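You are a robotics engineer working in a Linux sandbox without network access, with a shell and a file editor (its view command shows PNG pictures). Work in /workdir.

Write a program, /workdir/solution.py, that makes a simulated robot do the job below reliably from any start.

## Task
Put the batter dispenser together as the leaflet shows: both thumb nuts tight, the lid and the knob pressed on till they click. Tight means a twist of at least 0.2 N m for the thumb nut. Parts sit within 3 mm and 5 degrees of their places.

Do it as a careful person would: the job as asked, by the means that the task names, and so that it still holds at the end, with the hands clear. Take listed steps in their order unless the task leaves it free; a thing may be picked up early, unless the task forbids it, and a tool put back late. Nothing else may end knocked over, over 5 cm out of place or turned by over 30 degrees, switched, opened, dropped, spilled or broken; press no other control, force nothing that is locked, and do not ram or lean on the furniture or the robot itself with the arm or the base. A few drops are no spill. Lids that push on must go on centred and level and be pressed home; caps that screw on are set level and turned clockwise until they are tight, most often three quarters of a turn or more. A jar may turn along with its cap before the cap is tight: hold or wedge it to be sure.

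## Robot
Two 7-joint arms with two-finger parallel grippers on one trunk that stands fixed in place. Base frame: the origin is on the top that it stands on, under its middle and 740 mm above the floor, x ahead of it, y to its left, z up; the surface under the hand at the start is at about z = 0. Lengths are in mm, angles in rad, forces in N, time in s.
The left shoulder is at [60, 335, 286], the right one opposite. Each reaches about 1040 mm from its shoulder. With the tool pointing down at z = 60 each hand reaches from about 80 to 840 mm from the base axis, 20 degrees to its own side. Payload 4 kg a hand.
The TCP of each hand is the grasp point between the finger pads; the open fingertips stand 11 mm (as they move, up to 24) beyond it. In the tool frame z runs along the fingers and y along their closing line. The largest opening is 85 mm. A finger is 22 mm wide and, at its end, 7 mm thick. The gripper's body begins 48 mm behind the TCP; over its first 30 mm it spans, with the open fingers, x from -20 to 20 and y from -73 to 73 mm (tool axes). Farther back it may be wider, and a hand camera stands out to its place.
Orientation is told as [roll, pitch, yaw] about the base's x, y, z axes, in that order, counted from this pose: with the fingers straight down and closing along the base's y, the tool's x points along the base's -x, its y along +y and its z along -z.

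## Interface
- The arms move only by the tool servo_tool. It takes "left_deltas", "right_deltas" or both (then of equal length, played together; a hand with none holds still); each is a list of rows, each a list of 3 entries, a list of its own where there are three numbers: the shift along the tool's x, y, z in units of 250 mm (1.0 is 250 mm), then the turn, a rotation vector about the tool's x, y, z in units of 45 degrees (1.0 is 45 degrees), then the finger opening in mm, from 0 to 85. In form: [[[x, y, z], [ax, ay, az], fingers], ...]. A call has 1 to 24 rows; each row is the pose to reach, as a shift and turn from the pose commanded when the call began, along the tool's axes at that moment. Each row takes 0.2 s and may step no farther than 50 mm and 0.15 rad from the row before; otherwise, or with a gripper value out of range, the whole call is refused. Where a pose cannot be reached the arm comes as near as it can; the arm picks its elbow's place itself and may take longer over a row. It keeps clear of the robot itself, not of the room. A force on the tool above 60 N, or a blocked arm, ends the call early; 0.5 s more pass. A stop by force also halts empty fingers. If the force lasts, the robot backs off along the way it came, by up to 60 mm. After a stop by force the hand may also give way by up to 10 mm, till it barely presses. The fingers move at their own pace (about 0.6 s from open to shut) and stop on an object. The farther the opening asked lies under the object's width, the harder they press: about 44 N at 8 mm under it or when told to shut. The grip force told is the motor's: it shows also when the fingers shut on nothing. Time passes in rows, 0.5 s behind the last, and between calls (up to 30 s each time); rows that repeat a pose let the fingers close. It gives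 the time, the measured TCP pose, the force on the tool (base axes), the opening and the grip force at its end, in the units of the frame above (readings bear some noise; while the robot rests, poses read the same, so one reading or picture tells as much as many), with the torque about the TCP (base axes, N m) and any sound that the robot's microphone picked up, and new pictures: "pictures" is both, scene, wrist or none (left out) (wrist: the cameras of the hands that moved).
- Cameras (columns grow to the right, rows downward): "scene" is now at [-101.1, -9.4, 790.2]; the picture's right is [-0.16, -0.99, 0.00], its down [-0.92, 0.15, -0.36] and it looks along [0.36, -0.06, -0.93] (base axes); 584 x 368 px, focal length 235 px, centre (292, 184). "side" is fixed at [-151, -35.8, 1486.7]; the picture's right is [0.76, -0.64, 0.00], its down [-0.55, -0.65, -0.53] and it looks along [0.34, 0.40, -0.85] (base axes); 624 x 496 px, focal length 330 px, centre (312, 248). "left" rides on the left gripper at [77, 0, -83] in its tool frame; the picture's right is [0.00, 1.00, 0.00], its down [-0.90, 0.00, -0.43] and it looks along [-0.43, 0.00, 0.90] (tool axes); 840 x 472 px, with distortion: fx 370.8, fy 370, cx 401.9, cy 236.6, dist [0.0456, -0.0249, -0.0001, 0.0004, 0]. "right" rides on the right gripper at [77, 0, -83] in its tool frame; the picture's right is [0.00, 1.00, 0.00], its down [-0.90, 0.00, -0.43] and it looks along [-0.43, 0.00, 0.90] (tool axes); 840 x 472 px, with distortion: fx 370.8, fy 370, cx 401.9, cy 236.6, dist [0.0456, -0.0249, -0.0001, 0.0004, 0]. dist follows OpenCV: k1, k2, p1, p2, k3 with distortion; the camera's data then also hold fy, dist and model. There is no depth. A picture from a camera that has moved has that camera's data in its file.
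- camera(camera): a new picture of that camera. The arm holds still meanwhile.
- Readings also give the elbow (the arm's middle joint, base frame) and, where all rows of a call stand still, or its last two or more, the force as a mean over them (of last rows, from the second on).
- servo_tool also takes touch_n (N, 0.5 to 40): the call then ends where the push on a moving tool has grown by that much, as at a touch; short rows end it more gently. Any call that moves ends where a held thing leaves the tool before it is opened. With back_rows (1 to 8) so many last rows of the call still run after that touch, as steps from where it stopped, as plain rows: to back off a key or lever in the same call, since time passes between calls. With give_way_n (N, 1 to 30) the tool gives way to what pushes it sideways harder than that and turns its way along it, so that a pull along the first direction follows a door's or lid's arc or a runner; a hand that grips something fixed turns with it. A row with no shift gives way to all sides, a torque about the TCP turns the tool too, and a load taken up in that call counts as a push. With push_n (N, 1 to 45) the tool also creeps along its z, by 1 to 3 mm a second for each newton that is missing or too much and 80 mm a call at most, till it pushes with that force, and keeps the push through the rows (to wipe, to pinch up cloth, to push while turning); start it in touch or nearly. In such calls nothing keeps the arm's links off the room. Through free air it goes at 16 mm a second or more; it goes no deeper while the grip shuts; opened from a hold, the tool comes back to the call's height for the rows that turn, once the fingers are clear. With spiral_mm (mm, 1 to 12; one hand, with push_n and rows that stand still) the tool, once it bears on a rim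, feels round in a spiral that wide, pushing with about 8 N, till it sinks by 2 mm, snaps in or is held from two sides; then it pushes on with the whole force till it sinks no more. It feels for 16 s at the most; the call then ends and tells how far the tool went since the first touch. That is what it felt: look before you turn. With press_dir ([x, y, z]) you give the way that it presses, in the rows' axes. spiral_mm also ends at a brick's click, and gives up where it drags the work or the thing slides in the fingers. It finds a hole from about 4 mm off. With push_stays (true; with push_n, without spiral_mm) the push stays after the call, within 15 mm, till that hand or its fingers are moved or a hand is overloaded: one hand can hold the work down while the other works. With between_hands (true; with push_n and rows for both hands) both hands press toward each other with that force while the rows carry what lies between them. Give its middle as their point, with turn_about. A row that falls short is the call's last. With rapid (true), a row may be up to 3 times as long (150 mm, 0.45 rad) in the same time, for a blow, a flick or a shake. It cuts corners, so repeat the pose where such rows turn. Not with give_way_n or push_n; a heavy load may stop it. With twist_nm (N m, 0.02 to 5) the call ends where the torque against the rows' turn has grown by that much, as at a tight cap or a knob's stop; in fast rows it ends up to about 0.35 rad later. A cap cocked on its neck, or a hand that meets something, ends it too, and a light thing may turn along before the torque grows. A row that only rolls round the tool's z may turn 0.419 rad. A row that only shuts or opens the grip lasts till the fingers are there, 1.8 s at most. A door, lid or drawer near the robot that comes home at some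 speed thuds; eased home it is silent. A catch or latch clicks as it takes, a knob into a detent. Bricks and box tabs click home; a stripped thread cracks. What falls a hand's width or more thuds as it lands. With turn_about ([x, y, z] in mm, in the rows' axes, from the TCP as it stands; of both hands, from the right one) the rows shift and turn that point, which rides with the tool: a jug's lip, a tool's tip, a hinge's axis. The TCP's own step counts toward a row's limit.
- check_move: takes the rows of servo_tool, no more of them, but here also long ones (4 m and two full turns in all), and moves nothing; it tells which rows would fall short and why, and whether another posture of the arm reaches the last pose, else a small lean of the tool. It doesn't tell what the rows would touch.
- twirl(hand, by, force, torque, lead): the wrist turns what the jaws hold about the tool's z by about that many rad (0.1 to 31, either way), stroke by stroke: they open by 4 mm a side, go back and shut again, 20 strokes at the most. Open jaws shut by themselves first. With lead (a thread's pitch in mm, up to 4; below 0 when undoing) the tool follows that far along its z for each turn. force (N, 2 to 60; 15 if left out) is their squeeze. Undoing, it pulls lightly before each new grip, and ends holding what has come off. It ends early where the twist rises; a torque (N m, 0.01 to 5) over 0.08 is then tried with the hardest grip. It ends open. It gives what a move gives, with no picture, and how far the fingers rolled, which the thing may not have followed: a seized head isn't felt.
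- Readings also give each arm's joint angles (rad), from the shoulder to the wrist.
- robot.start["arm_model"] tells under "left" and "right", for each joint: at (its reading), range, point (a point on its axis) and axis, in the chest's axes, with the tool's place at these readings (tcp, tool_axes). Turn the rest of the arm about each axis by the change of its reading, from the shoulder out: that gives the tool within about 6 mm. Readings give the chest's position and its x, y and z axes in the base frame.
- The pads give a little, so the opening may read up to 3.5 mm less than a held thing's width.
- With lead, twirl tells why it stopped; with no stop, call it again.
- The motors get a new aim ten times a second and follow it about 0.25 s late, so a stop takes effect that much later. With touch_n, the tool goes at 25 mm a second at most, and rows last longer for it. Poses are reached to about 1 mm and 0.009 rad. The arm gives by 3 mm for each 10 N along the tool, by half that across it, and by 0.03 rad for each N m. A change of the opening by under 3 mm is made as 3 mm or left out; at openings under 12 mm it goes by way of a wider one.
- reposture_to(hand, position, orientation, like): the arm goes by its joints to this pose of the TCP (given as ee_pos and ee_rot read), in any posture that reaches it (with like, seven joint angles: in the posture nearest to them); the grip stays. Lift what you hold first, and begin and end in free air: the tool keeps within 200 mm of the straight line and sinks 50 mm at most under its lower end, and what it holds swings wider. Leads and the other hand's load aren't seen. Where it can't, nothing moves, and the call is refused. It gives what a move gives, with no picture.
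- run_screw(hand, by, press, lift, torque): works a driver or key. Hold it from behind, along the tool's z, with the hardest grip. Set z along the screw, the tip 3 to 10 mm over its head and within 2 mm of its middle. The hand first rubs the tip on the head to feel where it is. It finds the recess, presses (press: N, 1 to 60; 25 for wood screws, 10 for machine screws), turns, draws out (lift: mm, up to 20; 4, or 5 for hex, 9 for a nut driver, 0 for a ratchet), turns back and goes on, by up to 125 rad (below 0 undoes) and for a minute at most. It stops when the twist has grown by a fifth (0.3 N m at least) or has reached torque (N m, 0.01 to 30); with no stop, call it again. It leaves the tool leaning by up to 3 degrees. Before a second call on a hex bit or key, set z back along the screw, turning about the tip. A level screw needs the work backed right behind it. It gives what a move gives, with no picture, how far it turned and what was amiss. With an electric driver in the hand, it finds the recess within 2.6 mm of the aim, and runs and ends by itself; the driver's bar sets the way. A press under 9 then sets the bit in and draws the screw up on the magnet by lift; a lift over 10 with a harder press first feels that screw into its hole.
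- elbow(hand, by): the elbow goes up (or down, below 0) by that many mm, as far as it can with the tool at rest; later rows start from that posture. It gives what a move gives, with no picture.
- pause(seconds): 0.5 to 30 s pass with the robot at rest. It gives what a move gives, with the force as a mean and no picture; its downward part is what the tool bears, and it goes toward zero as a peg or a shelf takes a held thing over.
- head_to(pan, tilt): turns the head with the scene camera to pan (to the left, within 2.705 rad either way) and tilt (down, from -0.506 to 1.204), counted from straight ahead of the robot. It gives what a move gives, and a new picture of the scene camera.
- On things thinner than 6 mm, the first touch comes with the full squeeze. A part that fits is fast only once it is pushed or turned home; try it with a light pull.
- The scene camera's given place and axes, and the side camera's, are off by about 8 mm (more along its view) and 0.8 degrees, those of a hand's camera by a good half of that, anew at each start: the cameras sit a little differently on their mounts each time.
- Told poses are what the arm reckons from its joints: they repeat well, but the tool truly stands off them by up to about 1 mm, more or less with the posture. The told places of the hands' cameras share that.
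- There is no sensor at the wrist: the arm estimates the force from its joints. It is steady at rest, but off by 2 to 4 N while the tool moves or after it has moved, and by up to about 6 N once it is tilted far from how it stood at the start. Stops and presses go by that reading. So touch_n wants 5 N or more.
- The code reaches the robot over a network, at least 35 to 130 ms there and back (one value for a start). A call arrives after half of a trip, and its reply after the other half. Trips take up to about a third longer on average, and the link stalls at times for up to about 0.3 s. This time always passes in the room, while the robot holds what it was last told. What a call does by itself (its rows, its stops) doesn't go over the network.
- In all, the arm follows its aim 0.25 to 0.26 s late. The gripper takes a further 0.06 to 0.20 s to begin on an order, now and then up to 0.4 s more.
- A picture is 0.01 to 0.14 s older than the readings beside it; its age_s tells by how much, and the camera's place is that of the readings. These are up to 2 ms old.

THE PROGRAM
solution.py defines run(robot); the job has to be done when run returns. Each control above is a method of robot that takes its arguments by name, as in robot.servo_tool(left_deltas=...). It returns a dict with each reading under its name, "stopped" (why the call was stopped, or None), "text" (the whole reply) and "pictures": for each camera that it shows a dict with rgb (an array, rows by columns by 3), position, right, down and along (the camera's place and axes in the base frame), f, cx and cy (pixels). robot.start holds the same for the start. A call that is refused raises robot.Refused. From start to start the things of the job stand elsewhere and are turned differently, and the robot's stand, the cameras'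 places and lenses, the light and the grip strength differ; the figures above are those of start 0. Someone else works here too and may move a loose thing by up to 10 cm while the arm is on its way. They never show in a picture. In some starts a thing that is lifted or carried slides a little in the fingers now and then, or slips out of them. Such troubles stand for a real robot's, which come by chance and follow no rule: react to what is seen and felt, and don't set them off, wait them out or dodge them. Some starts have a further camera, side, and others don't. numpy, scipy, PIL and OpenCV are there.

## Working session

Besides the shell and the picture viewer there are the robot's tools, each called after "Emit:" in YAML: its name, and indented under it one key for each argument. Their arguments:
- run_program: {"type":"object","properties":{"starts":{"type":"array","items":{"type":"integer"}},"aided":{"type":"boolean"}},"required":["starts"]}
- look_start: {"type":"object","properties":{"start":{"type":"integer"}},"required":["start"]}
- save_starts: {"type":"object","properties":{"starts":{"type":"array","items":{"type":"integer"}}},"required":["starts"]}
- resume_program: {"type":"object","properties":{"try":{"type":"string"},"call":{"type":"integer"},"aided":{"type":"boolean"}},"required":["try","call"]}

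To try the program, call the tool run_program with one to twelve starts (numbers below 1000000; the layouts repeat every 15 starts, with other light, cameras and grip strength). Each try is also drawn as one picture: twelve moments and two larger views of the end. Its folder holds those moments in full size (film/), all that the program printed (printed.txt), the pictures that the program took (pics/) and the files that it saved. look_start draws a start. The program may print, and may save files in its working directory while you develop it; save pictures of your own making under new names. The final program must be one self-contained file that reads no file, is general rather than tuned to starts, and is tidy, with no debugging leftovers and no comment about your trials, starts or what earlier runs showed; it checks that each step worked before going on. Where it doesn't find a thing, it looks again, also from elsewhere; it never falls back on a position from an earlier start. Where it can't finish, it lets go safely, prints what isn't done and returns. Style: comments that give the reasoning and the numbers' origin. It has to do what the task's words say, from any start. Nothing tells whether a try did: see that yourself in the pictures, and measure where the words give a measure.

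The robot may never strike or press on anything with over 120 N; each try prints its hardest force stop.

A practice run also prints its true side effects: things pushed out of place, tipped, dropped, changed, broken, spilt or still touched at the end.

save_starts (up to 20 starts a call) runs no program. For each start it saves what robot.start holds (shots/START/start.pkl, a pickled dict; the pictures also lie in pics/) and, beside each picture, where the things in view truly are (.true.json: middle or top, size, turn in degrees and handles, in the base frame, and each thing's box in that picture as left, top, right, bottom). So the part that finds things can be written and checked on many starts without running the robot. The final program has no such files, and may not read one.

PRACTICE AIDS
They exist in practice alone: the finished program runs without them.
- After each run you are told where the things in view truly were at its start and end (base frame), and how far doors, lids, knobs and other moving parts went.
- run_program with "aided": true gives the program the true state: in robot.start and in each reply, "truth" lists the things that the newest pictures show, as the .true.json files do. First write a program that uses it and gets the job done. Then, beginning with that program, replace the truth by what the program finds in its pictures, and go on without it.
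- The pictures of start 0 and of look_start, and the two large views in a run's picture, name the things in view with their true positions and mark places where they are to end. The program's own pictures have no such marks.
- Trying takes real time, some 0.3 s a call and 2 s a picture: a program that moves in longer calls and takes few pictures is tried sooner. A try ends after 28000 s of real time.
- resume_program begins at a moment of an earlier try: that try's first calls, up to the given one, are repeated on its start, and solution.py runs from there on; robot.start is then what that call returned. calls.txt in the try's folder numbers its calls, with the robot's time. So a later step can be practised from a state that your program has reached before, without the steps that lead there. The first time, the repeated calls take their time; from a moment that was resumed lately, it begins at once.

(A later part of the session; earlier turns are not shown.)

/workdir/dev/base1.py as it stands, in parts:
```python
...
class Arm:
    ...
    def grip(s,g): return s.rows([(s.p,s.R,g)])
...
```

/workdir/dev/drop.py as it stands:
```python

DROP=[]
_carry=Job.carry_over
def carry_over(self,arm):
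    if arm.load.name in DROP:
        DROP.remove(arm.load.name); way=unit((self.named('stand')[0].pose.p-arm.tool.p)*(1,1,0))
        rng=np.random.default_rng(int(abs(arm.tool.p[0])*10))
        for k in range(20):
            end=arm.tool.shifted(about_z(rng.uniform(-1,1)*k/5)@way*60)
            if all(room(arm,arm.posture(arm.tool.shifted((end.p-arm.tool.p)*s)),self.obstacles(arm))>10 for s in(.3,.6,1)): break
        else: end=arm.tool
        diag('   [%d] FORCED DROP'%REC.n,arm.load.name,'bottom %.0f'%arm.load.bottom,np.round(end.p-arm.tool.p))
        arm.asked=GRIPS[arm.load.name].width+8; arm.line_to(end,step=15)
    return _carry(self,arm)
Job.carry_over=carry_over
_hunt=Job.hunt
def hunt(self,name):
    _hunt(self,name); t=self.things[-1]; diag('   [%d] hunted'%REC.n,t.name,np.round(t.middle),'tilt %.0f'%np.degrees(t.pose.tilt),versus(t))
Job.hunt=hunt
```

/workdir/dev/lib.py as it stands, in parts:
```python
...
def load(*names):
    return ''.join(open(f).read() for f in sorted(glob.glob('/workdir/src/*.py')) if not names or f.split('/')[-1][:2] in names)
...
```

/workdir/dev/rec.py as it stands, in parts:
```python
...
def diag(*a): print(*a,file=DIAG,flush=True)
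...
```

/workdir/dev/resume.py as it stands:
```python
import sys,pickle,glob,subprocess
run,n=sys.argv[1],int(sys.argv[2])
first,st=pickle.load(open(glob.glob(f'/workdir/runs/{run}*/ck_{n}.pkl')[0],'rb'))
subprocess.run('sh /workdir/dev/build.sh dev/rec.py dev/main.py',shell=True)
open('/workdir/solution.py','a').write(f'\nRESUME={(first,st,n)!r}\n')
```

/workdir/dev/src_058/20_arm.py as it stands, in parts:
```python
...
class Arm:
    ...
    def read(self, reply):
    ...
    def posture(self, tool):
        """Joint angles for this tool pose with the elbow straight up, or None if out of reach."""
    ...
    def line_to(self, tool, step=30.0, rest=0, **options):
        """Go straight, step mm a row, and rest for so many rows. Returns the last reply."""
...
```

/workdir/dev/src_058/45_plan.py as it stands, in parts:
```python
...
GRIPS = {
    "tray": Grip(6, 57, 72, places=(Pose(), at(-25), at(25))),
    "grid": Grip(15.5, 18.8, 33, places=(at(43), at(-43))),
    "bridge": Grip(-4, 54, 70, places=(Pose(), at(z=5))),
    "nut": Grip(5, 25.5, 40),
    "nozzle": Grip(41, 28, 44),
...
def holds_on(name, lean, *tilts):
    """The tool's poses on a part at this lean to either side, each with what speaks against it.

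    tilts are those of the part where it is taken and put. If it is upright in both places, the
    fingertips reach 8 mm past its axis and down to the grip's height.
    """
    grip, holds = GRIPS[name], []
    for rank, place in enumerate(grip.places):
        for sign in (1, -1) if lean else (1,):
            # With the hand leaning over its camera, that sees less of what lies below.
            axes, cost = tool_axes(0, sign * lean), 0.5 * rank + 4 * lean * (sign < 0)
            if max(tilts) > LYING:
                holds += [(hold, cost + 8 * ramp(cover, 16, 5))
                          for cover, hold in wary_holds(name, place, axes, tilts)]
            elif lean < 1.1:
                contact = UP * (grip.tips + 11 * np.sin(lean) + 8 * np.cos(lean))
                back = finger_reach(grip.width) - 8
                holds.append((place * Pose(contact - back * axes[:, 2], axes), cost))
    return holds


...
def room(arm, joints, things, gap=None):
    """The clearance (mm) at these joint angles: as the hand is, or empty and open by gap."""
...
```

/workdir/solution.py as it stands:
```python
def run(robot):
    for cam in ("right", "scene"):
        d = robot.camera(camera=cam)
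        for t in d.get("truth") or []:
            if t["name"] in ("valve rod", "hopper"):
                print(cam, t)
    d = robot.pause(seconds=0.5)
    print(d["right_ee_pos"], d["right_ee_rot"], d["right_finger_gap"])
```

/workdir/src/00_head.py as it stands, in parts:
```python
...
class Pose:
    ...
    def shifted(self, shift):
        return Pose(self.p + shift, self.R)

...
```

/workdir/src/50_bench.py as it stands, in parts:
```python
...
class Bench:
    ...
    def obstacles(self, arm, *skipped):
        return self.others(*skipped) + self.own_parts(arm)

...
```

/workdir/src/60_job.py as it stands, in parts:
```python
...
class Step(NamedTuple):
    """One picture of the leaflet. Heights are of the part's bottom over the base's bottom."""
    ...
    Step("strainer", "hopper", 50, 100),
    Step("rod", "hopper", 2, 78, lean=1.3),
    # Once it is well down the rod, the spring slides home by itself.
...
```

```bash
cd /workdir; cat src/30_view.py; sed -n 1,167p src/20_arm.py
```

```text
# ---------------------------------------------------------------- pictures

# The hand camera's place and its right, down and along axes in the tool's frame, as told.
CAMERA = Pose((77, 0, -83), np.array([[0, 1, 0], [-0.9031, 0, -0.4294], [-0.4294, 0, 0.9031]]).T)


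def ramp(value, low, high):
    """0 at low, 1 at high, in either order."""
    return np.clip((value - low) / (high - low), 0, 1)


def colour_layers(rgb):
    """For each colour class, how well each pixel fits it (0 to 1).

    Colours count against the table's, which is the bluest large area in a picture. That takes
    out the camera's cast and exposure, and a shadow on the table still reads as table.
    """
    red, green, blue = np.moveaxis(np.log(cv2.GaussianBlur(rgb, (0, 0), 0.9) + 6), -1, 0)
    cool, sky, light = green - red, blue - green, (red + green + blue) / 3
    blueness = (cool + sky)[(cool - sky < 0.25) & (light > 4.0)]
    mode = np.percentile(blueness, 97)
    for _ in range(5):
        mode = np.median(blueness[np.abs(blueness - mode) < 0.07])
    table = (np.abs(cool + sky - mode) < 0.05) & (cool - sky < 0.25) & (light > 4.0)
    cool, sky, light = (layer - np.median(layer[table]) for layer in (cool, sky, light))
    plain = ramp(cool, -0.45, -0.33) * ramp(cool, 0.25, 0.15) * ramp(sky, -0.4, -0.28)
    table = ramp(cool + sky, -0.17, -0.08) * ramp(cool, 0.25, 0.15) * ramp(light, -1.1, -0.8)
    return {
        "table": table,
        "teal": ramp(cool - sky, 0.15, 0.3) * ramp(cool, 0.05, 0.2),
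        "red": ramp(cool - sky, -0.25, -0.5) * ramp(cool, -0.4, -0.6),
        "wood": ramp(sky, -0.25, -0.4) * ramp(cool - sky, -0.4, -0.25),
        "black": plain * (1 - table) * ramp(light, -0.15, -0.45),
        "white": plain * (1 - table) * ramp(light, -0.45, -0.1),
        "grey": plain * (1 - table),
    }


def in_sight(eye, points, things):
    """Which points these things don't hide from the eye."""
    shown, rays, steps = np.ones(len(points), bool), unit(eye - points), np.linspace(1, 8, 60)
    for thing in things:
        miss = np.linalg.norm(np.cross(thing.middle - points, rays), axis=1)
        test = np.flatnonzero(shown & (miss < thing.shape.radius))
        if len(test):
            # Walk along each line of sight; longer steps need a wider berth, or thin walls
            # would be stepped over.
            walk = points[test, None] + rays[test, None] * np.cumsum(steps)[:, None]
            inside = thing.distance(walk) < np.maximum(steps / 2 - 1.5, -0.05)
            shown[test[inside.any(1)]] = False
    return shown


class View:
    """A picture, freed of lens distortion, with the pose of its camera."""

    def __init__(self, picture, arm=None):
        axes = np.array([picture["right"], picture["down"], picture["along"]]).T
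        self.told = Pose(picture["position"], Rotation.from_matrix(axes).as_matrix())
        self.lens = np.array([[picture["f"], 0, picture["cx"]],
                              [0, picture.get("fy", picture["f"]), picture["cy"]], [0, 0, 1]])
        self.size = picture["rgb"].shape[1::-1]
        source = cv2.initUndistortRectifyMap(
            self.lens, np.array(picture.get("dist", np.zeros(5)), float), None, self.lens,
            self.size, cv2.CV_32FC1)
        rgb = cv2.remap(picture["rgb"], *source, cv2.INTER_CUBIC,
                        borderMode=cv2.BORDER_REPLICATE).astype(np.float32)
        self.layers = {name: np.uint8(255 * layer) for name, layer in colour_layers(rgb).items()}
        self.twins = {}
        # The root evens out the grain between dark and bright areas.
        self.tone = cv2.GaussianBlur(np.sqrt(rgb + 8), (0, 0), 0.7)
        self.grain = np.median(np.linalg.norm(np.diff(self.tone, axis=1), axis=2))
        free = cv2.remap(np.ones(self.size[::-1], np.uint8), *source, cv2.INTER_NEAREST)
        self.arm, self.mount = arm, arm.mount if arm else np.zeros(6)
        if arm:
            # The told place of a hand camera is steadiest when taken from the TCP's reading.
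            self.tool = Pose(arm.tool.p, self.told.R @ CAMERA.R.T)
            self.told = self.tool * CAMERA
            self.blank_shape(free, finger_shape(round(arm.gap)), self.tool)
        # Till the mount is known, the fingers may show 20 pixels from where they are expected.
        margin = 4 if self.mount.any() or not arm else 20
        self.free = cv2.erode(free, None, iterations=margin).astype(np.float32)
        self.free[:4] = self.free[-4:] = self.free[:, :4] = self.free[:, -4:] = 0
        self.unhidden = self.free.copy()
        self.blank_shape(self.unhidden, TRUNK, Pose())
        self.riders = [copy(arm.load)] if arm and arm.load else []
        for rider in self.riders:
            self.blank_shape(self.unhidden, rider.shape, rider.pose)

    def blank(self, mask, corners):
        """Clear the mask where the hull of these corners stands in the picture."""
        # Lines between the corners stand in for those that lie behind the camera.
        points = np.vstack([np.linspace(corners, np.roll(corners, by, 0), 12).reshape(-1, 3)
                            for by in (1, len(corners) // 2)])
        pixels = self.project(points[self.camera.inner(points)[:, 2] > 10])
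        if len(pixels) > 2:
            cv2.fillConvexPoly(mask, cv2.convexHull(pixels.astype(np.int32)), 0)

    def blank_shape(self, mask, shape, pose):
        for solid in shape.solids:
            self.blank(mask, (pose * solid.place).outer(solid.corners()))

    def layer(self, colour):
        return self.layers[colour] / np.float32(255)

    def coarser(self, factor):
        """The view with pixels that many times as wide, in two tones: blueness and brightness."""
        def shrunk(image):
            return cv2.GaussianBlur(image, (0, 0), 0.6 * factor)[::factor, ::factor].copy()

        if factor not in self.twins:
            twin = self.twins[factor] = copy(self)
            twin.twins, twin.lens = {}, self.lens / [[factor], [factor], [1]]
            blueness = 20 * np.log(self.tone[..., 2] / self.tone[..., 0])
            twin.tone = shrunk(np.dstack([blueness, self.tone.mean(2)]))
            twin.layers = {"table": shrunk(self.layers["table"])}
            twin.free = self.free[::factor, ::factor].copy()
            twin.grain = np.median(np.linalg.norm(np.diff(twin.tone, axis=1), axis=2))
        return self.twins[factor]

    @property
    def camera(self):
        return self.told * Pose(self.mount[:3], turn(self.mount[3:]))

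    def project(self, points):
        seen = self.camera.inner(points) @ self.lens.T
        return seen[..., :2] / np.maximum(seen[..., 2:], 1.0)

    def sample(self, image, pixels):
        """The image's values at the pixels, zero outside it."""
        if not pixels.size:
            return np.zeros(pixels.shape[:-1] + image.shape[2:])
        rows = pixels.reshape(len(pixels), -1, 2).astype(np.float32)
        values = cv2.remap(image, rows, None, cv2.INTER_LINEAR).astype(np.float32)
        return values.reshape(pixels.shape[:-1] + image.shape[2:])

    def shows(self, points, things):
        """Which points the picture takes in, unhidden by these things."""
        shown = self.sample(self.free, self.project(points)) > 0.5
        shown[shown] = in_sight(self.camera.p, points[shown], things)
        return shown


# ---------------------------------------------------------------- one arm

class Trouble(Exception):
    """A step went otherwise than planned; the job looks afresh and tries it again."""


class Stuck(Exception):
    """The job can't go on."""


class Blocked(Trouble):
    """A swing through what seemed free air has been stopped."""


class Slipped(Trouble):
    """The part is no longer between the fingers."""


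FINGERS_DOWN = np.diag([-1.0, 1.0, -1.0])

# Link lengths and the shoulder's place, from robot.start["arm_model"] at zero angles.
UPPER_ARM, FOREARM, HAND = 420.8, 314.3, 309.5
SHOULDER = np.array([60.0, 330.0, 285.8])
# Its joint ranges, less about 0.15 rad so that straight moves have room left. The elbow and the
# wrist stay bent: where they are straight, the force can't be told from the joints.
JOINT_LOW = np.array([-2.9, -2.05, -2.9, 0.3, -2.9, 0.3, -2.85])
JOINT_HIGH = np.array([2.9, 2.05, 2.9, 2.4, 2.9, 1.9, 2.85])


def tool_axes(yaw, lean=0.0):
    """Fingers down with the camera facing along yaw; lean swings them to the camera's side."""
    return about_z(yaw) @ about_y(lean) @ FINGERS_DOWN


class Arm:
    """One arm: its last readings, its kinematics and its moves."""

    def __init__(self, robot, side):
        self.robot, self.side = robot, side
        self.mirror = 1 if side == "left" else -1
        self.shoulder = SHOULDER * (1, self.mirror, 1)
        self.mount = np.zeros(6)  # how far the camera sits off its told place: shift and turn
        self.load = self.carry = None  # the thing that it holds, and its pose in the tool's frame
        self.clicked = False  # whether a click has been heard since this was last cleared
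        self.read(robot.start)
        self.asked = min(85.0, self.gap)

    def read(self, reply):
        told = lambda name: np.array(reply[f"{self.side}_{name}"], float)
        axes = Rotation.from_euler("xyz", told("ee_rot")).as_matrix() @ FINGERS_DOWN
        self.tool = Pose(told("ee_pos"), axes)
        self.joints, self.force = told("joint angles"), told("contact_force")
        self.gap, self.squeeze = float(told("finger_gap")), float(told("grip_force"))
        self.text, self.stopped = reply["text"], reply["stopped"]
        self.clicked |= any(f"heard: {sound}" in self.text for sound in ("snap", "click"))
        if self.load:
            self.load.pose = self.tool * self.carry
            if "left the tool" in self.text or self.gap < 1 or self.squeeze < 0.6:
                raise Slipped("it left the fingers")
        return reply

    def hold(self, thing):
        """Note that the thing, as it stands now, rides with the tool."""
        self.load, self.carry = thing, self.tool.inverse() * thing.pose

    def tool_for(self, pose):
        """The tool's pose that puts the load at this pose."""
        return pose * self.carry.inverse()

    def station(self, swing, radius, height, lean=0.0):
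        """A tool pose round the shoulder, with swing counted toward the arm's own side."""
        way = swing * self.mirror
        return Pose(self.shoulder * (1, 1, 0) + level(way) * radius + UP * height,
                    tool_axes(way + np.pi, lean))

    def posture(self, tool):
        """Joint angles for this tool pose with the elbow straight up, or None if out of reach."""
        wrist = tool.p - HAND * tool.R[:, 2] - self.shoulder
        cosine = (wrist @ wrist - UPPER_ARM ** 2 - FOREARM ** 2) / (2 * UPPER_ARM * FOREARM)
        if abs(cosine) > 1:
            return None
        elbow, swing = np.arccos(cosine), heading(wrist)
        lift = (np.arctan2(np.hypot(*wrist[:2]), wrist[2])
                - np.arctan2(FOREARM * np.sin(elbow), UPPER_ARM + FOREARM * cosine))
        rest = (about_z(swing) @ about_y(lift + elbow)).T @ tool.R @ about_z(np.pi)
        roll = heading(rest[:, 2])
        rest = about_z(-roll) @ rest
        bend, twist = np.arctan2(rest[0, 2], rest[2, 2]), np.arctan2(rest[1, 0], rest[1, 1])
        m = self.mirror
        joints = np.array([-m * swing, lift, 0, elbow, m * roll, bend, m * twist])
        return joints if ((joints > JOINT_LOW) & (joints < JOINT_HIGH)).all() else None

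    def links(self, joints):
        """The elbow, the wrist and the tool's pose at these joint angles."""
        q, m = joints, self.mirror
        axes = about_z(-m * q[0]) @ about_y(q[1])
        elbow = self.shoulder + UPPER_ARM * axes[:, 2]
        axes = axes @ about_z(m * q[2]) @ about_y(q[3])
        wrist = elbow + FOREARM * axes[:, 2]
        axes = axes @ about_z(m * q[4]) @ about_y(q[5]) @ about_z(m * q[6] + np.pi)
        return elbow, wrist, Pose(wrist + HAND * axes[:, 2], axes)

    def swing_to(self, joints, splits=3):
        """Go by the joints, which keeps the elbow up and the wrist off its stops."""
        tool = self.links(joints)[2]
        angles = Rotation.from_matrix(tool.R @ FINGERS_DOWN).as_euler("xyz")
        try:
            self.read(self.robot.reposture_to(
                hand=self.side, position=tool.p.tolist(), orientation=angles.tolist(),
                like=joints.tolist()))
        except self.robot.Refused as refusal:
            # The tool may not stray far from the straight line, nor sink; halves stray less.
            if not splits:
                raise Trouble(f"the {self.side} arm finds no way: {refusal}")
            for stop in ((self.joints + joints) / 2, joints):
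                self.swing_to(stop, splits - 1)
        if np.linalg.norm(self.tool.p - tool.p) > 10:
            raise Blocked(f"the {self.side} arm was stopped on its way")

    def follow(self, stops):
        """Swing from stop to stop; widely in pieces, as each has to keep near its straight line."""
        for start, end in zip([self.joints] + stops, stops):
            for joints in np.linspace(start, end, int(abs(end[0] - start[0]) / 1.2) + 2)[1:]:
                if np.abs(joints - self.joints).max() > 0.03:
                    self.swing_to(joints)

    def play(self, poses, **options):
        """Run through the poses. Rows count from the measured pose, so errors don't add up."""
        back = self.tool.inverse()
        steps = [back * pose for pose in poses]
        rows = [[(step.p / 250).tolist(), (rotvec_of(step.R) / (np.pi / 4)).tolist(), self.asked]
                for step in steps]
        return self.read(self.robot.servo_tool(**{f"{self.side}_deltas": rows}, **options))

    def line_to(self, tool, step=30.0, rest=0, **options):
        """Go straight, step mm a row, and rest for so many rows. Returns the last reply."""
        while True:
            poses = straight(self.tool, tool, step) + [tool] * rest
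            reply = self.play(poses[:24], **options)
            if "out of reach" in self.text:
                raise Trouble(f"the {self.side} arm fell short")
            if self.stopped or len(poses) <= 24:
                return reply

    def settle_at(self, tool, within=0.25, **options):
        """Go to the pose and take out the millimetre by which a move misses."""
        for _ in range(4):
            spin = rotvec_of(tool.R @ self.tool.R.T)
            if max(np.linalg.norm(self.tool.p - tool.p), 50 * np.linalg.norm(spin)) < within:
                return
            if self.line_to(tool, **options)["stopped"]:
                raise Trouble(f"the {self.side} arm met something")

    def jaws(self, gap):
        if gap != self.asked:
            self.asked = float(gap)
            self.play([self.tool])

    def view_from(self, tool):
        """Go straight to the pose and take a picture. It is up to 0.14 s older than the readings,
        so the arm rests first."""
        reply = self.line_to(tool, rest=1, pictures="wrist")
        if self.stopped:
            raise Trouble(f"the {self.side} arm met something")
        return View(reply["pictures"][self.side], self)
```

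```bash
cd /workdir; python - <<'E'
import re
p='src/45_plan.py'; s=open(p).read()
old='''    grip, holds = GRIPS[name], []
    for rank, place in enumerate(grip.places):
        for sign in (1, -1) if lean else (1,):
'''
new='''    grip, holds = GRIPS[name], []
    # Seen from over its end, the rod hides between the fingers, and its swivel can't be measured.
    signs = (1,) if not lean else (-1,) if name == "rod" and lean > 0.2 else (1, -1)
    for rank, place in enumerate(grip.places):
        for sign in signs:
'''
assert old in s; open(p,'w').write(s.replace(old,new))
p='src/60_job.py'; s=open(p).read()
old='Step("rod", "hopper", 2, 78, lean=1.3),'
assert old in s; open(p,'w').write(s.replace(old,'Step("rod", "hopper", 2, 78, lean=0.8),'))
E
cat dev/dry.sh dev/build.sh; ls -d runs/*/ | while read d; do n=$(ls $d | grep -c '^ck_'); [ $n -gt 0 ] && echo -n "$(basename $d):$n "; done; sh dev/build.sh dev/rec.py dev/main.py; df -h /workdir | tail -1
```

```text
cd /workdir; (OMP_NUM_THREADS=1 python dev/dry.py 0 1 2 3 4 5 6 7 > /tmp/a.txt 2>&1 & OMP_NUM_THREADS=1 python dev/dry.py 8 9 10 11 12 13 14 > /tmp/b.txt 2>&1; wait); cat /tmp/a.txt /tmp/b.txt | cut -c1-330
cd /workdir; cat src/*.py "$@" > solution.py; python -c "import ast;ast.parse(open('solution.py').read())"
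012_start0:1 013_start0:12 013_start1:3 014_start1:14 015_start10:25 018_start10:4 025_start10:8 029_start10:3 030_start3:9 030_start5:14 032_start101:15 032_start102:8 032_start103:22 032_start104:13 038_start3:7 039_start104:16 040_start104:2 043_start104:18 044_start104:8 045_start104:3 046_start104:9 047_start105:16 047_start106:18 047_start107:13 047_start108:13 047_start109:18 047_start110:17 048_start111:18 048_start112:15 048_start113:13 048_start114:14 048_start115:13 048_start116:13 051_start118:13 051_start130:14 052_start118:13 052_start130:15 052_start135:15 052_start136:15 052_start138:19 052_start139:1 052_start141:16 052_start142:15 052_start143:13 052_start144:13 053_start145:18 053_start148:16 053_start154:13 053_start156:13 054_start148:1 055_start148:4 056_start148:9 057_start148:4 /dev/vda        252G   12G   71G  14% /
```

Emit:
run_program:
  starts: [160]
  aided: true

```text
start 160: the program ran to its end; ended at 1263 s after 549 calls; force stops 0; side effects: none; picture: runs/061_start160/film.png
truly, at the start (base frame, mm): dispenser stand middle [375.0, -231.0, 48.0], turned 88.0 degrees; drip tray middle [536.0, -187.0, 9.0], turned 138.0 degrees; drip grid middle [476.0, -31.0, 14.0], turned -80.0 degrees; bridge plate middle [332.0, 56.0, 18.0], turned 81.0 degrees; nozzle middle [491.0, -374.0, 30.0], turned 72.0 degrees; seal ring middle [547.0, 150.0, 4.0], turned -142.0 degrees; hopper middle [315.0, -461.0, 50.0], turned 108.0 degrees; strainer middle [457.0, -540.0, 14.0], turned 80.0 degrees; valve rod middle [577.0, -388.0, 72.0], turned 95.0 degrees; spring middle [468.0, -680.0, 16.0], turned -86.0 degrees; thumb nut middle [616.0, -29.0, 9.0], turned -106.0 degrees; thumb nut middle [446.0, 92.0, 9.0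], turned -157.0 degrees; hopper lid middle [246.0, -594.0, 17.0], turned 15.0 degrees; lift knob middle [389.0, -81.0, 14.0], turned 85.0 degrees; drying block middle [581.0, -433.0, 15.0], turned 95.0 degrees; wooden rest middle [332.0, 56.0, 7.0], turned 81.0 degrees
truly, at the end (base frame, mm): dispenser stand middle [375.0, -231.0, 48.0], turned 88.0 degrees; drip tray middle [375.0, -231.0, 25.0], turned -92.0 degrees; drip grid middle [376.0, -231.0, 34.0], turned -92.0 degrees; bridge plate middle [376.0, -231.0, 82.0], turned 88.0 degrees; nozzle middle [376.0, -231.0, 90.0], turned 39.0 degrees; seal ring middle [376.0, -230.0, 100.0], turned -141.0 degrees; hopper middle [376.0, -231.0, 154.0], turned 149.0 degrees; strainer middle [376.0, -231.0, 168.0], turned 122.0 degrees; valve rod middle [376.0, -231.0, 178.0], turned 118.0 degrees; thumb nut middle [372.0, -313.0, 95.0], turned -159.0 degrees; thumb nut middle [379.0, -149.0, 95.0], turned 167.0 degrees; hopper lid middle [376.0, -231.0, 213.0], turned 95.0 degrees; lift knob middle [375.0, -231.0, 252.0], turned 38.0 degrees
grid: it left the fingers; trying again
ALL DONE
real 731 cpu 88 MB 363
```

```bash
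cd /workdir; python - <<'E'
import glob,pickle
for d in sorted(glob.glob('runs/0[56]*')):
    c=sorted((int(f.split('_')[-1][:-4]),pickle.load(open(f,'rb'))[0]) for f in glob.glob(d+'/ck_*.pkl'))
    if len(c)>8: print(d[5:],' '.join(f'{s}:{n}' for n,s in c))
E
cat > dev/dropres.sh <<'E'
# usage: dropres.sh RUN CALL "'rod'" [last step]
cd /workdir; python dev/resume.py $1 $2; cat dev/drop.py >> solution.py; echo "DROP[:]=[$3]" >> solution.py
[ -n "$4" ] && echo "SKIP=($4,)" >> solution.py; true
E
grep -n "rod" runs/061_start160/diag.txt | head -30
```

```text
051_start118 0:110 1:162 2:191 3:220 4:255 5:350 6:380 7:428 8:455 9:494 10:525 11:556 12:590
051_start130 0:42 1:87 2:113 3:144 4:178 5:213 5:220 6:254 7:300 8:332 9:363 10:394 11:427 12:460
052_start118 0:40 1:91 2:122 3:151 4:185 5:218 6:243 7:285 8:327 9:365 10:394 11:426 12:460
052_start130 0:42 1:86 2:113 3:147 4:181 5:218 6:249 6:258 6:263 7:334 8:372 9:401 10:432 11:463 12:497
052_start135 0:41 1:101 2:126 3:156 4:187 5:221 6:271 7:317 8:345 9:382 10:413 11:445 12:479 12:488 12:493
052_start136 0:40 1:95 1:128 2:155 3:186 4:216 4:248 5:284 6:315 7:364 8:406 9:448 10:477 11:501 12:535
052_start138 0:36 1:88 2:118 2:134 2:144 2:158 3:192 4:223 5:277 6:309 7:354 8:381 9:417 10:448 10:463 11:507 12:566 12:578 12:636
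052_start141 0:42 1:96 1:113 2:149 3:180 4:212 5:250 5:258 6:289 7:332 8:380 9:418 10:448 11:480 11:492 12:533
052_start142 0:81 1:158 2:188 3:219 4:276 5:313 6:340 7:385 8:414 9:447 10:476 11:508 12:549 12:562 12:567
052_start143 0:44 1:95 2:129 3:159 4:192 5:246 6:276 7:315 8:361 9:400 10:427 11:459 12:490
052_start144 0:40 1:101 2:131 3:161 4:194 5:227 6:256 7:300 8:330 9:365 10:397 11:429 12:463
053_start145 0:42 1:84 2:110 2:122 3:175 3:190 3:195 4:238 5:280 6:316 6:333 7:392 8:430 9:459 10:490 11:524 11:539 12:590
053_start148 0:40 1:92 2:122 3:152 3:161 3:166 4:198 5:248 6:276 7:318 8:363 9:404 10:431 11:464 12:497 12:540
053_start154 0:44 1:101 2:133 3:169 4:201 5:235 6:268 7:314 8:344 9:377 10:418 11:454 12:485
053_start156 0:39 1:88 2:121 3:152 4:186 5:220 6:252 7:294 8:338 9:378 10:407 11:439 12:472
056_start148 3:166 3:198 4:224 4:243 4:255 4:265 4:273 4:276 4:286
061_start160 0:45 1:90 1:100 2:160 3:192 4:234 5:269 6:301 7:348 8:382 9:409 10:441 11:475 12:511
170:== step 9 rod call 409 t 1056 real 597
171:   [413] confirm rod x2 sup 0.78/0.79 moved [-2.2 -4.3  0.6] [0. 0. 0.] at [ 576.3 -388.1    0.6]  err [-0.7 -0.1  0.6]
172:   [414] take rod x1 sup 0.78 moved [ 0.  -0.2 -0.1] [0. 0. 0.] at [ 576.3 -388.2    0.5]  err [-0.7 -0.2  0.5]
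173:   [414] confirm rod x3 sup 0.78/0.78 moved [-0.  -0.1 -0.1] [0. 0. 0.] at [ 576.3 -388.1    0.6]  err [-0.7 -0.1  0.6]
174:   [419] took rod right lean 0 gap 6.7
175:   [425] check_load rod x1 sup 0.78/0.78 moved [-0.3  0.1 -0.6] [-0.   0.2  0. ] at [ 405.1 -271.8  228.3]  err [-0.9  0.5  0.3]
176:   [426] check_load rod x1 sup 0.69/0.70 moved [-0.1  0.  -0. ] [-0.  0.  0.] at [ 352.7 -190.   228.9] tilt 0.6 err [-1.  -0.5 -0.1]
178:   [430] check_load rod x1 sup 0.70/0.71 moved [-0.1 -0.1  0.1] [-0.1  0.  -0. ] at [ 375.4 -232.3  187. ]  err [-0.3 -0.   0. ] truetilt 1
181:   [441] confirm rod x2 sup 0.66/0.66 moved [-0.3  0.6  0.1] [0. 0. 0.] at [ 375.5 -230.8  106.1]  err [-0.5  0.2  0.1]
189:   [460] sight_base rod x2 sup 0.67 moved [-0.2 -0.2  0.3] [0.1 0.1 0. ] at [ 375.2 -230.8  106.3]  err [-0.6  0.1  0.3]
191:   [464] sight_base rod x3 sup 0.64 moved [ 0.  -0.   0.3] [-0.1 -0.   0. ] at [ 375.2 -231.   106.3]  err [-0.6  0.   0.3]
```

```bash
cd /workdir; cat > dev/multi.py <<'E'
"""multi.py 'rod' 'spring,lid,knob' RUN:N ... : one build that resumes any of the checkpoints (picked by the clock), with forced drops"""
import sys,pickle,glob,subprocess
table={}
for a in sys.argv[3:]:
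    run,n=a.split(':'); n=int(n); d=glob.glob(f'/workdir/runs/{run}*')[0]
    first,st=pickle.load(open(f'{d}/ck_{n}.pkl','rb'))
    t=[float(l.split()[1]) for l in open(d+'/calls.txt') if l.split()[0]==str(n)][0]
    table[t]=(first,st,n); print(a,t)
subprocess.run('sh /workdir/dev/build.sh dev/rec.py dev/main.py dev/drop.py',shell=True)
open('/workdir/solution.py','a').write(f'''
TABLE_={table!r}
DROP[:]={[x for x in sys.argv[1].split(',') if x]!r}; SKIP={tuple(sys.argv[2].split(','))!r}
_run=run
def run(robot):
    global RESUME
    RESUME=TABLE_[min(TABLE_,key=lambda t:abs(t-robot.start['t']))]; _run(robot)
''')
E
python dev/multi.py rod spring,lid,knob 061_start160:409 053_start156:378 053_start154:377 052_start144:365 052_start143:400 053_start148:404 052_start141:418 051_start130:363
```

```text
061_start160:409 1056.0
053_start156:378 1022.4
053_start154:377 980.7
052_start144:365 1065.4
052_start143:400 1157.2
053_start148:404 1039.1
052_start141:418 1226.5
051_start130:363 977.8
```

Emit:
resume_program:
  try: "061_start160"
  call: 409
  aided: true

```text
start 160: the program ran to its end; ended at 1256 s after 83 calls; force stops 0; side effects: none; picture: runs/062_start160/film.png
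truly, at the start (base frame, mm): dispenser stand middle [375.0, -231.0, 48.0], turned 88.0 degrees; drip tray middle [536.0, -187.0, 9.0], turned 138.0 degrees; drip grid middle [476.0, -31.0, 14.0], turned -80.0 degrees; bridge plate middle [332.0, 56.0, 18.0], turned 81.0 degrees; nozzle middle [491.0, -374.0, 30.0], turned 72.0 degrees; seal ring middle [547.0, 150.0, 4.0], turned -142.0 degrees; hopper middle [315.0, -461.0, 50.0], turned 108.0 degrees; strainer middle [457.0, -540.0, 14.0], turned 80.0 degrees; valve rod middle [577.0, -388.0, 72.0], turned 95.0 degrees; spring middle [468.0, -680.0, 16.0], turned -86.0 degrees; thumb nut middle [616.0, -29.0, 9.0], turned -106.0 degrees; thumb nut middle [446.0, 92.0, 9.0], turned -157.0 degrees; hopper lid middle [246.0, -594.0, 17.0], turned 15.0 degrees; lift knob middle [389.0, -81.0, 14.0], turned 85.0 degrees; drying block middle [581.0, -433.0, 15.0], turned 95.0 degrees; wooden rest middle [332.0, 56.0, 7.0], turned 81.0 degrees
truly, at the end (base frame, mm): dispenser stand middle [375.0, -231.0, 48.0], turned 88.0 degrees; drip tray middle [375.0, -231.0, 25.0], turned -92.0 degrees; drip grid middle [376.0, -231.0, 34.0], turned -92.0 degrees; bridge plate middle [376.0, -231.0, 82.0], turned 88.0 degrees; nozzle middle [376.0, -231.0, 90.0], turned 39.0 degrees; seal ring middle [376.0, -230.0, 100.0], turned -141.0 degrees; hopper middle [377.0, -231.0, 154.0], turned 149.0 degrees; strainer middle [376.0, -231.0, 168.0], turned 122.0 degrees; valve rod middle [376.0, -231.0, 178.0], turned 163.0 degrees; spring middle [468.0, -680.0, 16.0], turned -86.0 degrees; thumb nut middle [372.0, -313.0, 95.0], turned -159.0 degrees; thumb nut middle [379.0, -149.0, 95.0], turned 167.0 degrees; hopper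 lid middle [246.0, -594.0, 17.0], turned 15.0 degrees; lift knob middle [389.0, -81.0, 14.0], turned 85.0 degrees
rod: it left the fingers; trying again
ALL DONE
real 137 cpu 64 MB 230
```

```bash
cd /workdir; cut -c1-220 $(ls -d runs/* | tail -1)/diag.txt
```

```text
== step 9 rod call 409 t 1056 real 0
   [414] confirm rod x2 sup 0.78/0.78 moved [-2.7 -4.5 -0.6] [0. 0. 0.] at [ 575.8 -388.2   -0.6]  err [-1.2 -0.2 -0.6]
   [415] take rod x1 sup 0.78 moved [ 0.3  0.3 -0. ] [0. 0. 0.] at [ 576.1 -387.9   -0. ]  err [-0.9  0.1 -0. ]
   [415] confirm rod x3 sup 0.72/0.73 moved [ 0.   0.2 -0.6] [0. 0. 0.] at [ 575.8 -388.1   -0.6]  err [-1.2 -0.1 -0.6]
   [421] took rod right lean 0 gap 6.7
   [422] FORCED DROP rod bottom 45 [-47.  37.   0.]
== step 9 rod call 425 t 1076 real 9
   [430] find block 0.76 [ 580. -432.   15.] t0 | 0.76 [ 580. -432.   15.] t0 | 
   [435] identify rod x2 sup 0.30/0.36 moved [-0.  -0.1  0.1] [0. 0. 0.] at [ 445.6 -144.4   19.5] tilt 86.7 err [-132.   169.9  -48.3] truetilt 4
   [435] identify rod x2 sup 0.27/0.31 moved [ 0.8  1.3 -1.1] [ 0.  -0.  -0.9] at [ 441.1 -285.3   17.6] tilt 86.7 err [-131.   172.5  -50.2] truetilt 4
   [435] identify rod x2 sup 0.28/0.33 moved [ 0.8  0.1 -0.3] [-0.  -0.   0.6] at [ 441.7 -291.    18.8] tilt 86.7 err [-131.4  166.8  -49.1] truetilt 4
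   [435] identify rod x2 sup 0.31/0.37 moved [-0.  -0.1  0.3] [-0.  0.  0.] at [ 445.4 -147.1   19.8] tilt 86.7 err [-132.1  167.1  -48.1] truetilt 4
   [435] identify rod x2 sup 0.17/0.27 moved [-4.3 -3.5 -9.4] [-14.4   7.3   4.3] at [ 387.5 -273.7   29.9] tilt 102.8 err [-159.1  177.   -58. ] truetilt 4
   [435] identify rod x2 sup 0.00/0.00 moved [0. 0. 0.] [0. 0. 0.] at [ 373.2 -143.4   19.2] tilt 86.7 err [-189.7  171.5  -48.7] truetilt 4
   [435] identify rod x2 sup 0.00/0.00 moved [0. 0. 0.] [0. 0. 0.] at [ 402.1 -280.8   19. ] tilt 86.7 err [-191.4  174.4  -48.8] truetilt 4
   [435] identify rod x2 sup 0.16/0.25 moved [-10.5   5.   -1.2] [-17.4   8.1  -5.5] at [ 444.  -145.3   -5.3] tilt 67.5 err [-163.   182.9  -49.7] truetilt 4
   [435] identify rod x2 sup 0.20/0.20 moved [-2.1  2.7 -0. ] [ 0.   0.  -4.2] at [ 377.2 -130.4   19.2] tilt 86.7 err [-161.9  192.8  -48.7] truetilt 4
   [435] identify rod x2 sup 0.16/0.19 moved [-0.2  0.  -0.1] [0. 0. 0.] at [ 438.2 -187.8   15.6]  err [-135.8  198.2   15.6] truetilt 4
   [435] identify rod x2 sup 0.22/0.22 moved [-1.   0.9 -0.1] [-0.   0.  -0.2] at [ 448.3 -267.1   19.1] tilt 86.7 err [-159.7  182.2  -48.8] truetilt 4
   [435] identify rod x2 sup 0.20/0.21 moved [-0.5  0.4 -0. ] [-0. -0. -0.] at [ 448.5 -267.    19.2] tilt 86.7 err [-159.6  182.2  -48.6] truetilt 4
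   [435] identify rod x2 sup 0.26/0.25 moved [-3.3  4.1  0. ] [-0.   0.   1.2] at [ 346.  -108.7   19.1] tilt 86.7 err [-178.4  225.3  -48.7] truetilt 4
   [435] identify rod x2 sup 0.11/0.12 moved [-4.   2.1  0.1] [ 0.  -0.   0.6] at [ 369.6 -151.6   19.3] tilt 86.7 err [-137.3  208.7  -48.5] truetilt 4
   [435] identify rod x2 sup 0.20/0.26 moved [-2.5  1.   0. ] [-0.   0.  -2.4] at [ 362.  -232.5   19.2] tilt 86.7 err [-184.   219.7  -48.6] truetilt 4
   [435] identify rod x2 sup 0.22/0.29 moved [-1.8  4.7  0.1] [ 0.  -0.   1.2] at [350.6 -97.1  19.2] tilt 86.7 err [-176.8  234.2  -48.7] truetilt 4
   [435] identify rod x2 sup 0.12/0.15 moved [ 0.7 -4.2  0.1] [-0.  -0.   2.1] at [ 518.4 -196.5   19.3] tilt 86.7 err [-125.6  205.8  -48.6] truetilt 4
   [435] identify rod x2 sup 0.12/0.16 moved [-0.2  1.2 -0. ] [-0. -0.  2.] at [ 522.  -176.5   19. ] tilt 86.7 err [-123.9  211.6  -48.8] truetilt 4
   [435] identify rod x2 sup 0.09/0.10 moved [-3.6 -0.6 -0.1] [ 0. -0. -2.] at [ 363.2 -151.4   19. ] tilt 86.7 err [-140.9  217.6  -48.9] truetilt 4
   [435] identify rod x2 sup 0.24/0.19 moved [0.3 0.  0. ] [ 0.  -0.   0.1] at [ 413.4 -104.3   19.3] tilt 86.7 err [-188.3  215.3  -48.6] truetilt 4
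   [438] identify rod x2 sup 0.30/0.80 moved [ 0.5 -1.  -0.3] [-2.4 -3.2 -1. ] at [ 577.1 -388.6   -0. ] tilt 4.0 err [-0.9  0.4 -0.2] truetilt 4
   [438] identify rod x2 sup 0.16/0.45 moved [ 3.3 -0.9 -8.1] [-2.5 -3.1 -0.4] at [ 575.8 -387.7   22.1] tilt 4.0 err [-2.1  1.4 21.9] truetilt 4
   [438] identify rod x2 sup 0.20/0.22 moved [-0.2  0.2 -0.4] [-0.  0. -1.] at [ 651.6 -352.6   32.6] tilt 86.7 err [  5.9  27.8 -35.2] truetilt 4
   [438] identify rod x2 sup 0.16/0.16 moved [-0.1  0.  -0. ] [-0.   0.   0.1] at [ 548.9 -468.9   33.4] tilt 86.7 err [-17.2 -11.4 -34.4] truetilt 4
   [438] identify rod x2 sup 0.15/0.21 moved [-0.7 -0.1 -0.6] [0.  0.  0.1] at [ 471.6 -375.2   32.3] tilt 86.7 err [-30.8  17.2 -35.6] truetilt 4
   [438] identify rod x2 sup 0.13/0.13 moved [ 0.2 -0.3 -0. ] [-0.   0.  -0.1] at [ 517.1 -381.    33.4] tilt 86.7 err [ 10.7  29.4 -34.4] truetilt 4
   [438] identify rod x2 sup 0.10/0.13 moved [ 2.5 -2.4 -0.1] [ 0.   0.  -1.5] at [ 583.3 -479.9   33.5] tilt 86.7 err [ 27.9 -24.5 -34.4] truetilt 4
   [438] identify rod x2 sup 0.15/0.15 moved [ 1.6 -0.1  0. ] [ 0.  -0.  -0.9] at [ 618.8 -331.1   33.6] tilt 86.7 err [ 32.8 -16.  -34.3] truetilt 4
   [438] identify rod x2 sup 0.14/0.15 moved [-0.4 -0.1 -0.1] [-0.   0.  -0.2] at [ 651.1 -341.9   33.3] tilt 86.7 err [  7.8  24.9 -34.6] truetilt 4
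   [438] identify rod x2 sup 0.13/0.15 moved [ 1.  -0.4 -0.1] [ 0.  -0.  -0.7] at [ 621.3 -336.6   33.3] tilt 86.7 err [ 31.9 -20.8 -34.6] truetilt 4
   [438] identify rod x2 sup 0.12/0.13 moved [-0.3  1.5 -0.1] [-0.   0.  -0.3] at [ 540.4 -459.3   33.4] tilt 86.7 err [ -3.6  -8.  -34.4] truetilt 4
   [438] identify rod x2 sup 0.13/0.17 moved [-1.8 -2.3 -0. ] [ 0.   0.  -0.6] at [ 602.  -323.    33.6] tilt 86.7 err [-17.1   7.  -34.3] truetilt 4
   [440] identify rod x2 sup 0.39/0.45 moved [-0.   0.1 -0. ] [0. 0. 0.] at [ 577.5 -388.9   -0. ]  err [-1.5  2.1 -0. ] truetilt 3
   [440] identify rod x2 sup 0.46/0.51 moved [0.1 0.1 0.2] [ 0.  0. -0.] at [ 547.4 -506.     3.9] tilt 86.7 err [-36.4 -43.2 -64. ] truetilt 3
   [440] identify rod x2 sup 0.56/0.60 moved [ 0.  -0.2  0. ] [-0.  0. -0.] at [ 551.6 -506.1   13.6] tilt 86.7 err [-31.9 -43.3 -54.2] truetilt 3
   [440] identify rod x2 sup 0.28/0.30 moved [-0.1 -0.1 -0.2] [ 0.  0. -0.] at [ 540.7 -368.5   33.2] tilt 86.7 err [-30.  -48.9 -34.7] truetilt 3
   [440] identify rod x2 sup 0.27/0.27 moved [-0.1 -0.  -0.1] [0. 0. 0.] at [ 560.6 -504.9   33.2] tilt 86.7 err [-22.8 -42.2 -34.6] truetilt 3
   [440] identify rod x2 sup 0.60/0.66 moved [0.1 0.1 0.2] [0. 0. 0.] at [ 538.8 -362.8   13.9] tilt 86.7 err [-31.8 -43.2 -54. ] truetilt 3
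   [440] identify rod x2 sup 0.37/0.44 moved [0.1 0.2 0.2] [-0.  -0.   0.1] at [ 535.6 -376.5    3.9] tilt 86.7 err [-35.1 -56.9 -64. ] truetilt 3
   [440] identify rod x2 sup 0.45/0.54 moved [2.6 0.7 5.7] [ 2.7  0.3 -1.4] at [ 538.3 -362.6   12.9] tilt 89.4 err [-33.8 -43.2 -58.3] truetilt 3
   [440] identify rod x2 sup 0.55/0.61 moved [0.1 0.1 0.2] [ 0. -0. -0.] at [ 538.3 -357.7   13.9] tilt 86.7 err [-32.3 -38.1 -54. ] truetilt 3
   [440] identify rod x2 sup 0.12/0.12 moved [-0.1  0.1 -0. ] [-0.   0.  -0.1] at [ 557.1 -515.8    3.5] tilt 86.7 err [-37.2 -54.5 -64.4] truetilt 3
   [440] identify rod x2 sup 0.12/0.13 moved [-0.1 -0.3 -0.1] [0.  0.  0.6] at [ 561.6 -513.9   13.2] tilt 86.7 err [-32.7 -52.7 -54.6] truetilt 3
   [440] identify rod x2 sup 0.49/0.50 moved [ 0.2 -0.1  0.5] [-0. -0. -0.] at [ 543.8 -362.6   24.4] tilt 86.7 err [-26.9 -43.  -43.4] truetilt 3
   [440] identify rod x2 sup 0.14/0.15 moved [-0.3  0.7  0. ] [-0.   0.   0.3] at [ 581.7 -515.6   23.5] tilt 86.7 err [-20.  -56.4 -44.3] truetilt 3
   [440] identify rod x2 sup 0.27/0.30 moved [-0.   0.  -0.1] [ 0. -0. -0.] at [ 560.9 -508.1   33.3] tilt 86.7 err [-22.4 -45.3 -34.5] truetilt 3
   [440] identify rod x2 sup 0.27/0.28 moved [0.  0.  0.1] [-0.  0. -0.] at [ 547.8 -356.8   33.6] tilt 86.7 err [-23.1 -37.2 -34.2] truetilt 3
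   [440] identify rod x2 sup 0.14/0.14 moved [-2.4  2.7 -0.1] [-0.  -0.  -0.9] at [ 534.3 -324.6   33.1] tilt 86.7 err [ -4.9   6.6 -34.7] truetilt 3
   [440] identify rod x2 sup 0.13/0.14 moved [-2.2  3.3  0.3] [-0.   0.   0.1] at [ 611.4 -440.    33.8] tilt 86.7 err [ -7.7  10.7 -34. ] truetilt 3
   [440] identify rod x2 sup 0.14/0.15 moved [ 0.   0.  -0.1] [ 0.   0.  -0.1] at [ 625.4 -482.9   33.2] tilt 86.7 err [ 13.8 -27.8 -34.6] truetilt 3
   [440] identify rod x2 sup 0.28/0.31 moved [-0.1  0.  -0.2] [-0. -0. -0.] at [ 553.3 -510.1   33.1] tilt 86.7 err [-30.2 -47.4 -34.7] truetilt 3
   [440] identify rod x2 sup 0.11/0.17 moved [ 0.3 -2.6 -0.1] [-0.  -0.  -0.1] at [ 598.2 -331.6   33.3] tilt 86.7 err [ 27.7 -11.9 -34.5] truetilt 3
   [440] identify rod x2 sup 0.10/0.21 moved [-4.4  0.7  3.7] [ 2.7 -0.1  8.2] at [ 549.4 -335.1   40.5] tilt 89.4 err [-23.3 -15.8 -30.8] truetilt 3
   [440] identify rod x2 sup 0.14/0.14 moved [-0.1 -0.1  0.3] [-0.   0.   0.2] at [ 523.4 -331.8   34.2] tilt 86.7 err [ -8.8   4.7 -33.7] truetilt 3
   [440] identify rod x2 sup 0.15/0.14 moved [-0.3  0.6  0.3] [ 0.  -0.  -1.1] at [ 609.2 -437.4   34. ] tilt 86.7 err [ -9.5  13.5 -33.9] truetilt 3
   [440] identify rod x2 sup 0.14/0.12 moved [ 2.7 -0.7  0.1] [ 0. -0.  1.] at [ 665.9 -465.1   33.8] tilt 86.7 err [ 32.7 -26.8 -34.1] truetilt 3
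   [440] identify rod x2 sup 0.13/0.13 moved [ 2.2 -3.2  0.3] [ 0.  -0.  -0.8] at [ 549.1 -360.9   33.8] tilt 86.7 err [ 18.2 -23.3 -34.1] truetilt 3
   [440] identify rod x2 sup 0.09/0.10 moved [ 0.3  1.2 -0.1] [ 0.   0.  -2.1] at [ 504.8 -409.2   33.3] tilt 86.7 err [-21.8 -67.3 -34.5] truetilt 3
   [440] identify rod x2 sup 0.09/0.08 moved [-0.1 -0.1 -0. ] [ 0. -0. -0.] at [ 629.9 -517.9   33.5] tilt 86.7 err [ -9.5 -87.8 -34.4] truetilt 3
   [453] find block 0.71 [ 580. -432.   15.] t0 | 0.71 [ 580. -432.   15.] t0 | 
   [453] hunted rod [ 579. -391.   72.] tilt 0 err [-0.1 -0.2  0. ] truetilt 3
   [461] confirm rod x2 sup 0.42/0.80 moved [-0.7  0.1 -0.3] [ 3.1  1.9 -0. ] at [ 575.8 -387.2   -0.1] tilt 3.6 err [-0.7 -0.1 -0.3] truetilt 3
   [462] take rod x1 sup 0.80 moved [0.1 0.2 0.4] [0. 0. 0.] at [ 575.9 -387.     0.6] tilt 3.6 err [-0.6  0.1  0.5] truetilt 3
   [462] confirm rod x3 sup 0.78/0.78 moved [0.  0.1 0. ] [0. 0. 0.] at [ 575.9 -387.1    0.2] tilt 3.6 err [-0.7  0.1  0.1] truetilt 3
   [467] took rod right lean 0 gap 7.2
   [473] check_load rod x1 sup 0.80/0.79 moved [-0.2  0.  -0.6] [-0.1  0.1  0. ] at [ 407.  -271.1  228. ]  err [-0.4 -0.1  0. ] truetilt 1
   [474] check_load rod x1 sup 0.67/0.67 moved [-0.   0.1  0. ] [ 0.  0. -0.] at [ 350.  -190.5  228.9]  err [-0.8 -0.1 -0.2]
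   [474] sight_base hopper x2 sup 0.68 moved [-0.   0.3 -0. ] [0. 0. 0.] at [ 375.9 -231.3  104. ]  err [-1.1 -0.3 -0. ]
   [477] check_load rod x1 sup 0.66/0.68 moved [-0.1  0.1  0.1] [-0.  0. -0.] at [ 376.7 -230.2  186.6]  err [-0.3 -0.5 -0.4]
   [477] sight_base hopper x3 sup 0.70 moved [ 0.  -0.  -0.2] [0. 0. 0.] at [ 375.9 -231.4  103.8]  err [-1.1 -0.4 -0.2]
   [484] set in, over seat by [0.5 0.3 0.2]
   [488] confirm rod x2 sup 0.66/0.67 moved [-0.5 -0.3  0.5] [0. 0. 0.] at [ 375.4 -231.7  106.5]  err [-0.6 -0.7  0.5]
```

```bash
cd /workdir; python - <<'E'
p='dev/drop.py'; s=open(p).read()
s=s.replace("""        diag('   [%d] FORCED DROP'""","""        if arm.load.name=='rod':
            shift=end.p-arm.tool.p; arm.line_to(end,step=15); end=arm.tool.shifted(shift*0.7)
            if room(arm,arm.posture(end),self.obstacles(arm))<10: end=arm.tool.shifted(-shift*0.3)
        diag('   [%d] FORCED DROP'""")
open(p,'w').write(s)
E
cat > dev/d.sh <<'E'
# last N runs' diag, terse
cd /workdir; for d in $(ls -d runs/* | tail -${1:-1}); do echo "#### $d"; grep -v "identify\| find " $d/diag.txt | cut -c1-200; done
E
python dev/multi.py rod spring,lid,knob 061_start160:409 053_start156:378 053_start154:377 052_start144:365 052_start143:400 053_start148:404 052_start141:418 051_start130:363 >/dev/null
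```

```text
(no output)
```

Emit:
resume_program:
  try: "061_start160"
  call: 409
  aided: true

```text
start 160: the program ran to its end; ended at 1342 s after 89 calls; force stops 0; side effects: none; picture: runs/063_start160/film.png
truly, at the start (base frame, mm): dispenser stand middle [375.0, -231.0, 48.0], turned 88.0 degrees; drip tray middle [536.0, -187.0, 9.0], turned 138.0 degrees; drip grid middle [476.0, -31.0, 14.0], turned -80.0 degrees; bridge plate middle [332.0, 56.0, 18.0], turned 81.0 degrees; nozzle middle [491.0, -374.0, 30.0], turned 72.0 degrees; seal ring middle [547.0, 150.0, 4.0], turned -142.0 degrees; hopper middle [315.0, -461.0, 50.0], turned 108.0 degrees; strainer middle [457.0, -540.0, 14.0], turned 80.0 degrees; valve rod middle [577.0, -388.0, 72.0], turned 95.0 degrees; spring middle [468.0, -680.0, 16.0], turned -86.0 degrees; thumb nut middle [616.0, -29.0, 9.0], turned -106.0 degrees; thumb nut middle [446.0, 92.0, 9.0], turned -157.0 degrees; hopper lid middle [246.0, -594.0, 17.0], turned 15.0 degrees; lift knob middle [389.0, -81.0, 14.0], turned 85.0 degrees; drying block middle [581.0, -433.0, 15.0], turned 95.0 degrees; wooden rest middle [332.0, 56.0, 7.0], turned 81.0 degrees
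truly, at the end (base frame, mm): dispenser stand middle [375.0, -231.0, 48.0], turned 88.0 degrees; drip tray middle [375.0, -231.0, 25.0], turned -92.0 degrees; drip grid middle [376.0, -231.0, 34.0], turned -92.0 degrees; bridge plate middle [376.0, -231.0, 82.0], turned 88.0 degrees; nozzle middle [376.0, -231.0, 90.0], turned 39.0 degrees; hopper middle [377.0, -231.0, 154.0], turned 149.0 degrees; strainer middle [377.0, -231.0, 168.0], turned 122.0 degrees; valve rod middle [462.0, -339.0, 15.0], turned 83.0 degrees; thumb nut middle [372.0, -313.0, 95.0], turned -159.0 degrees; thumb nut middle [379.0, -149.0, 95.0], turned 167.0 degrees; hopper lid middle [246.0, -594.0, 17.0], turned 15.0 degrees; lift knob middle [389.0, -81.0, 14.0], turned 85.0 degrees; drying block middle [581.0, -433.0, 15.0], turned 95.0 degrees
rod: it left the fingers; trying again
rod: no grip reaches the rod; trying again
rod: no grip reaches the rod; trying again
rod: no grip reaches the rod; trying again
rod: no grip reaches the rod; trying again
rod: no grip reaches the rod; trying again
rod: no grip reaches the rod; trying again
FAILED after 9 Trouble('no grip reaches the rod')
real 278 cpu 177 MB 177
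```

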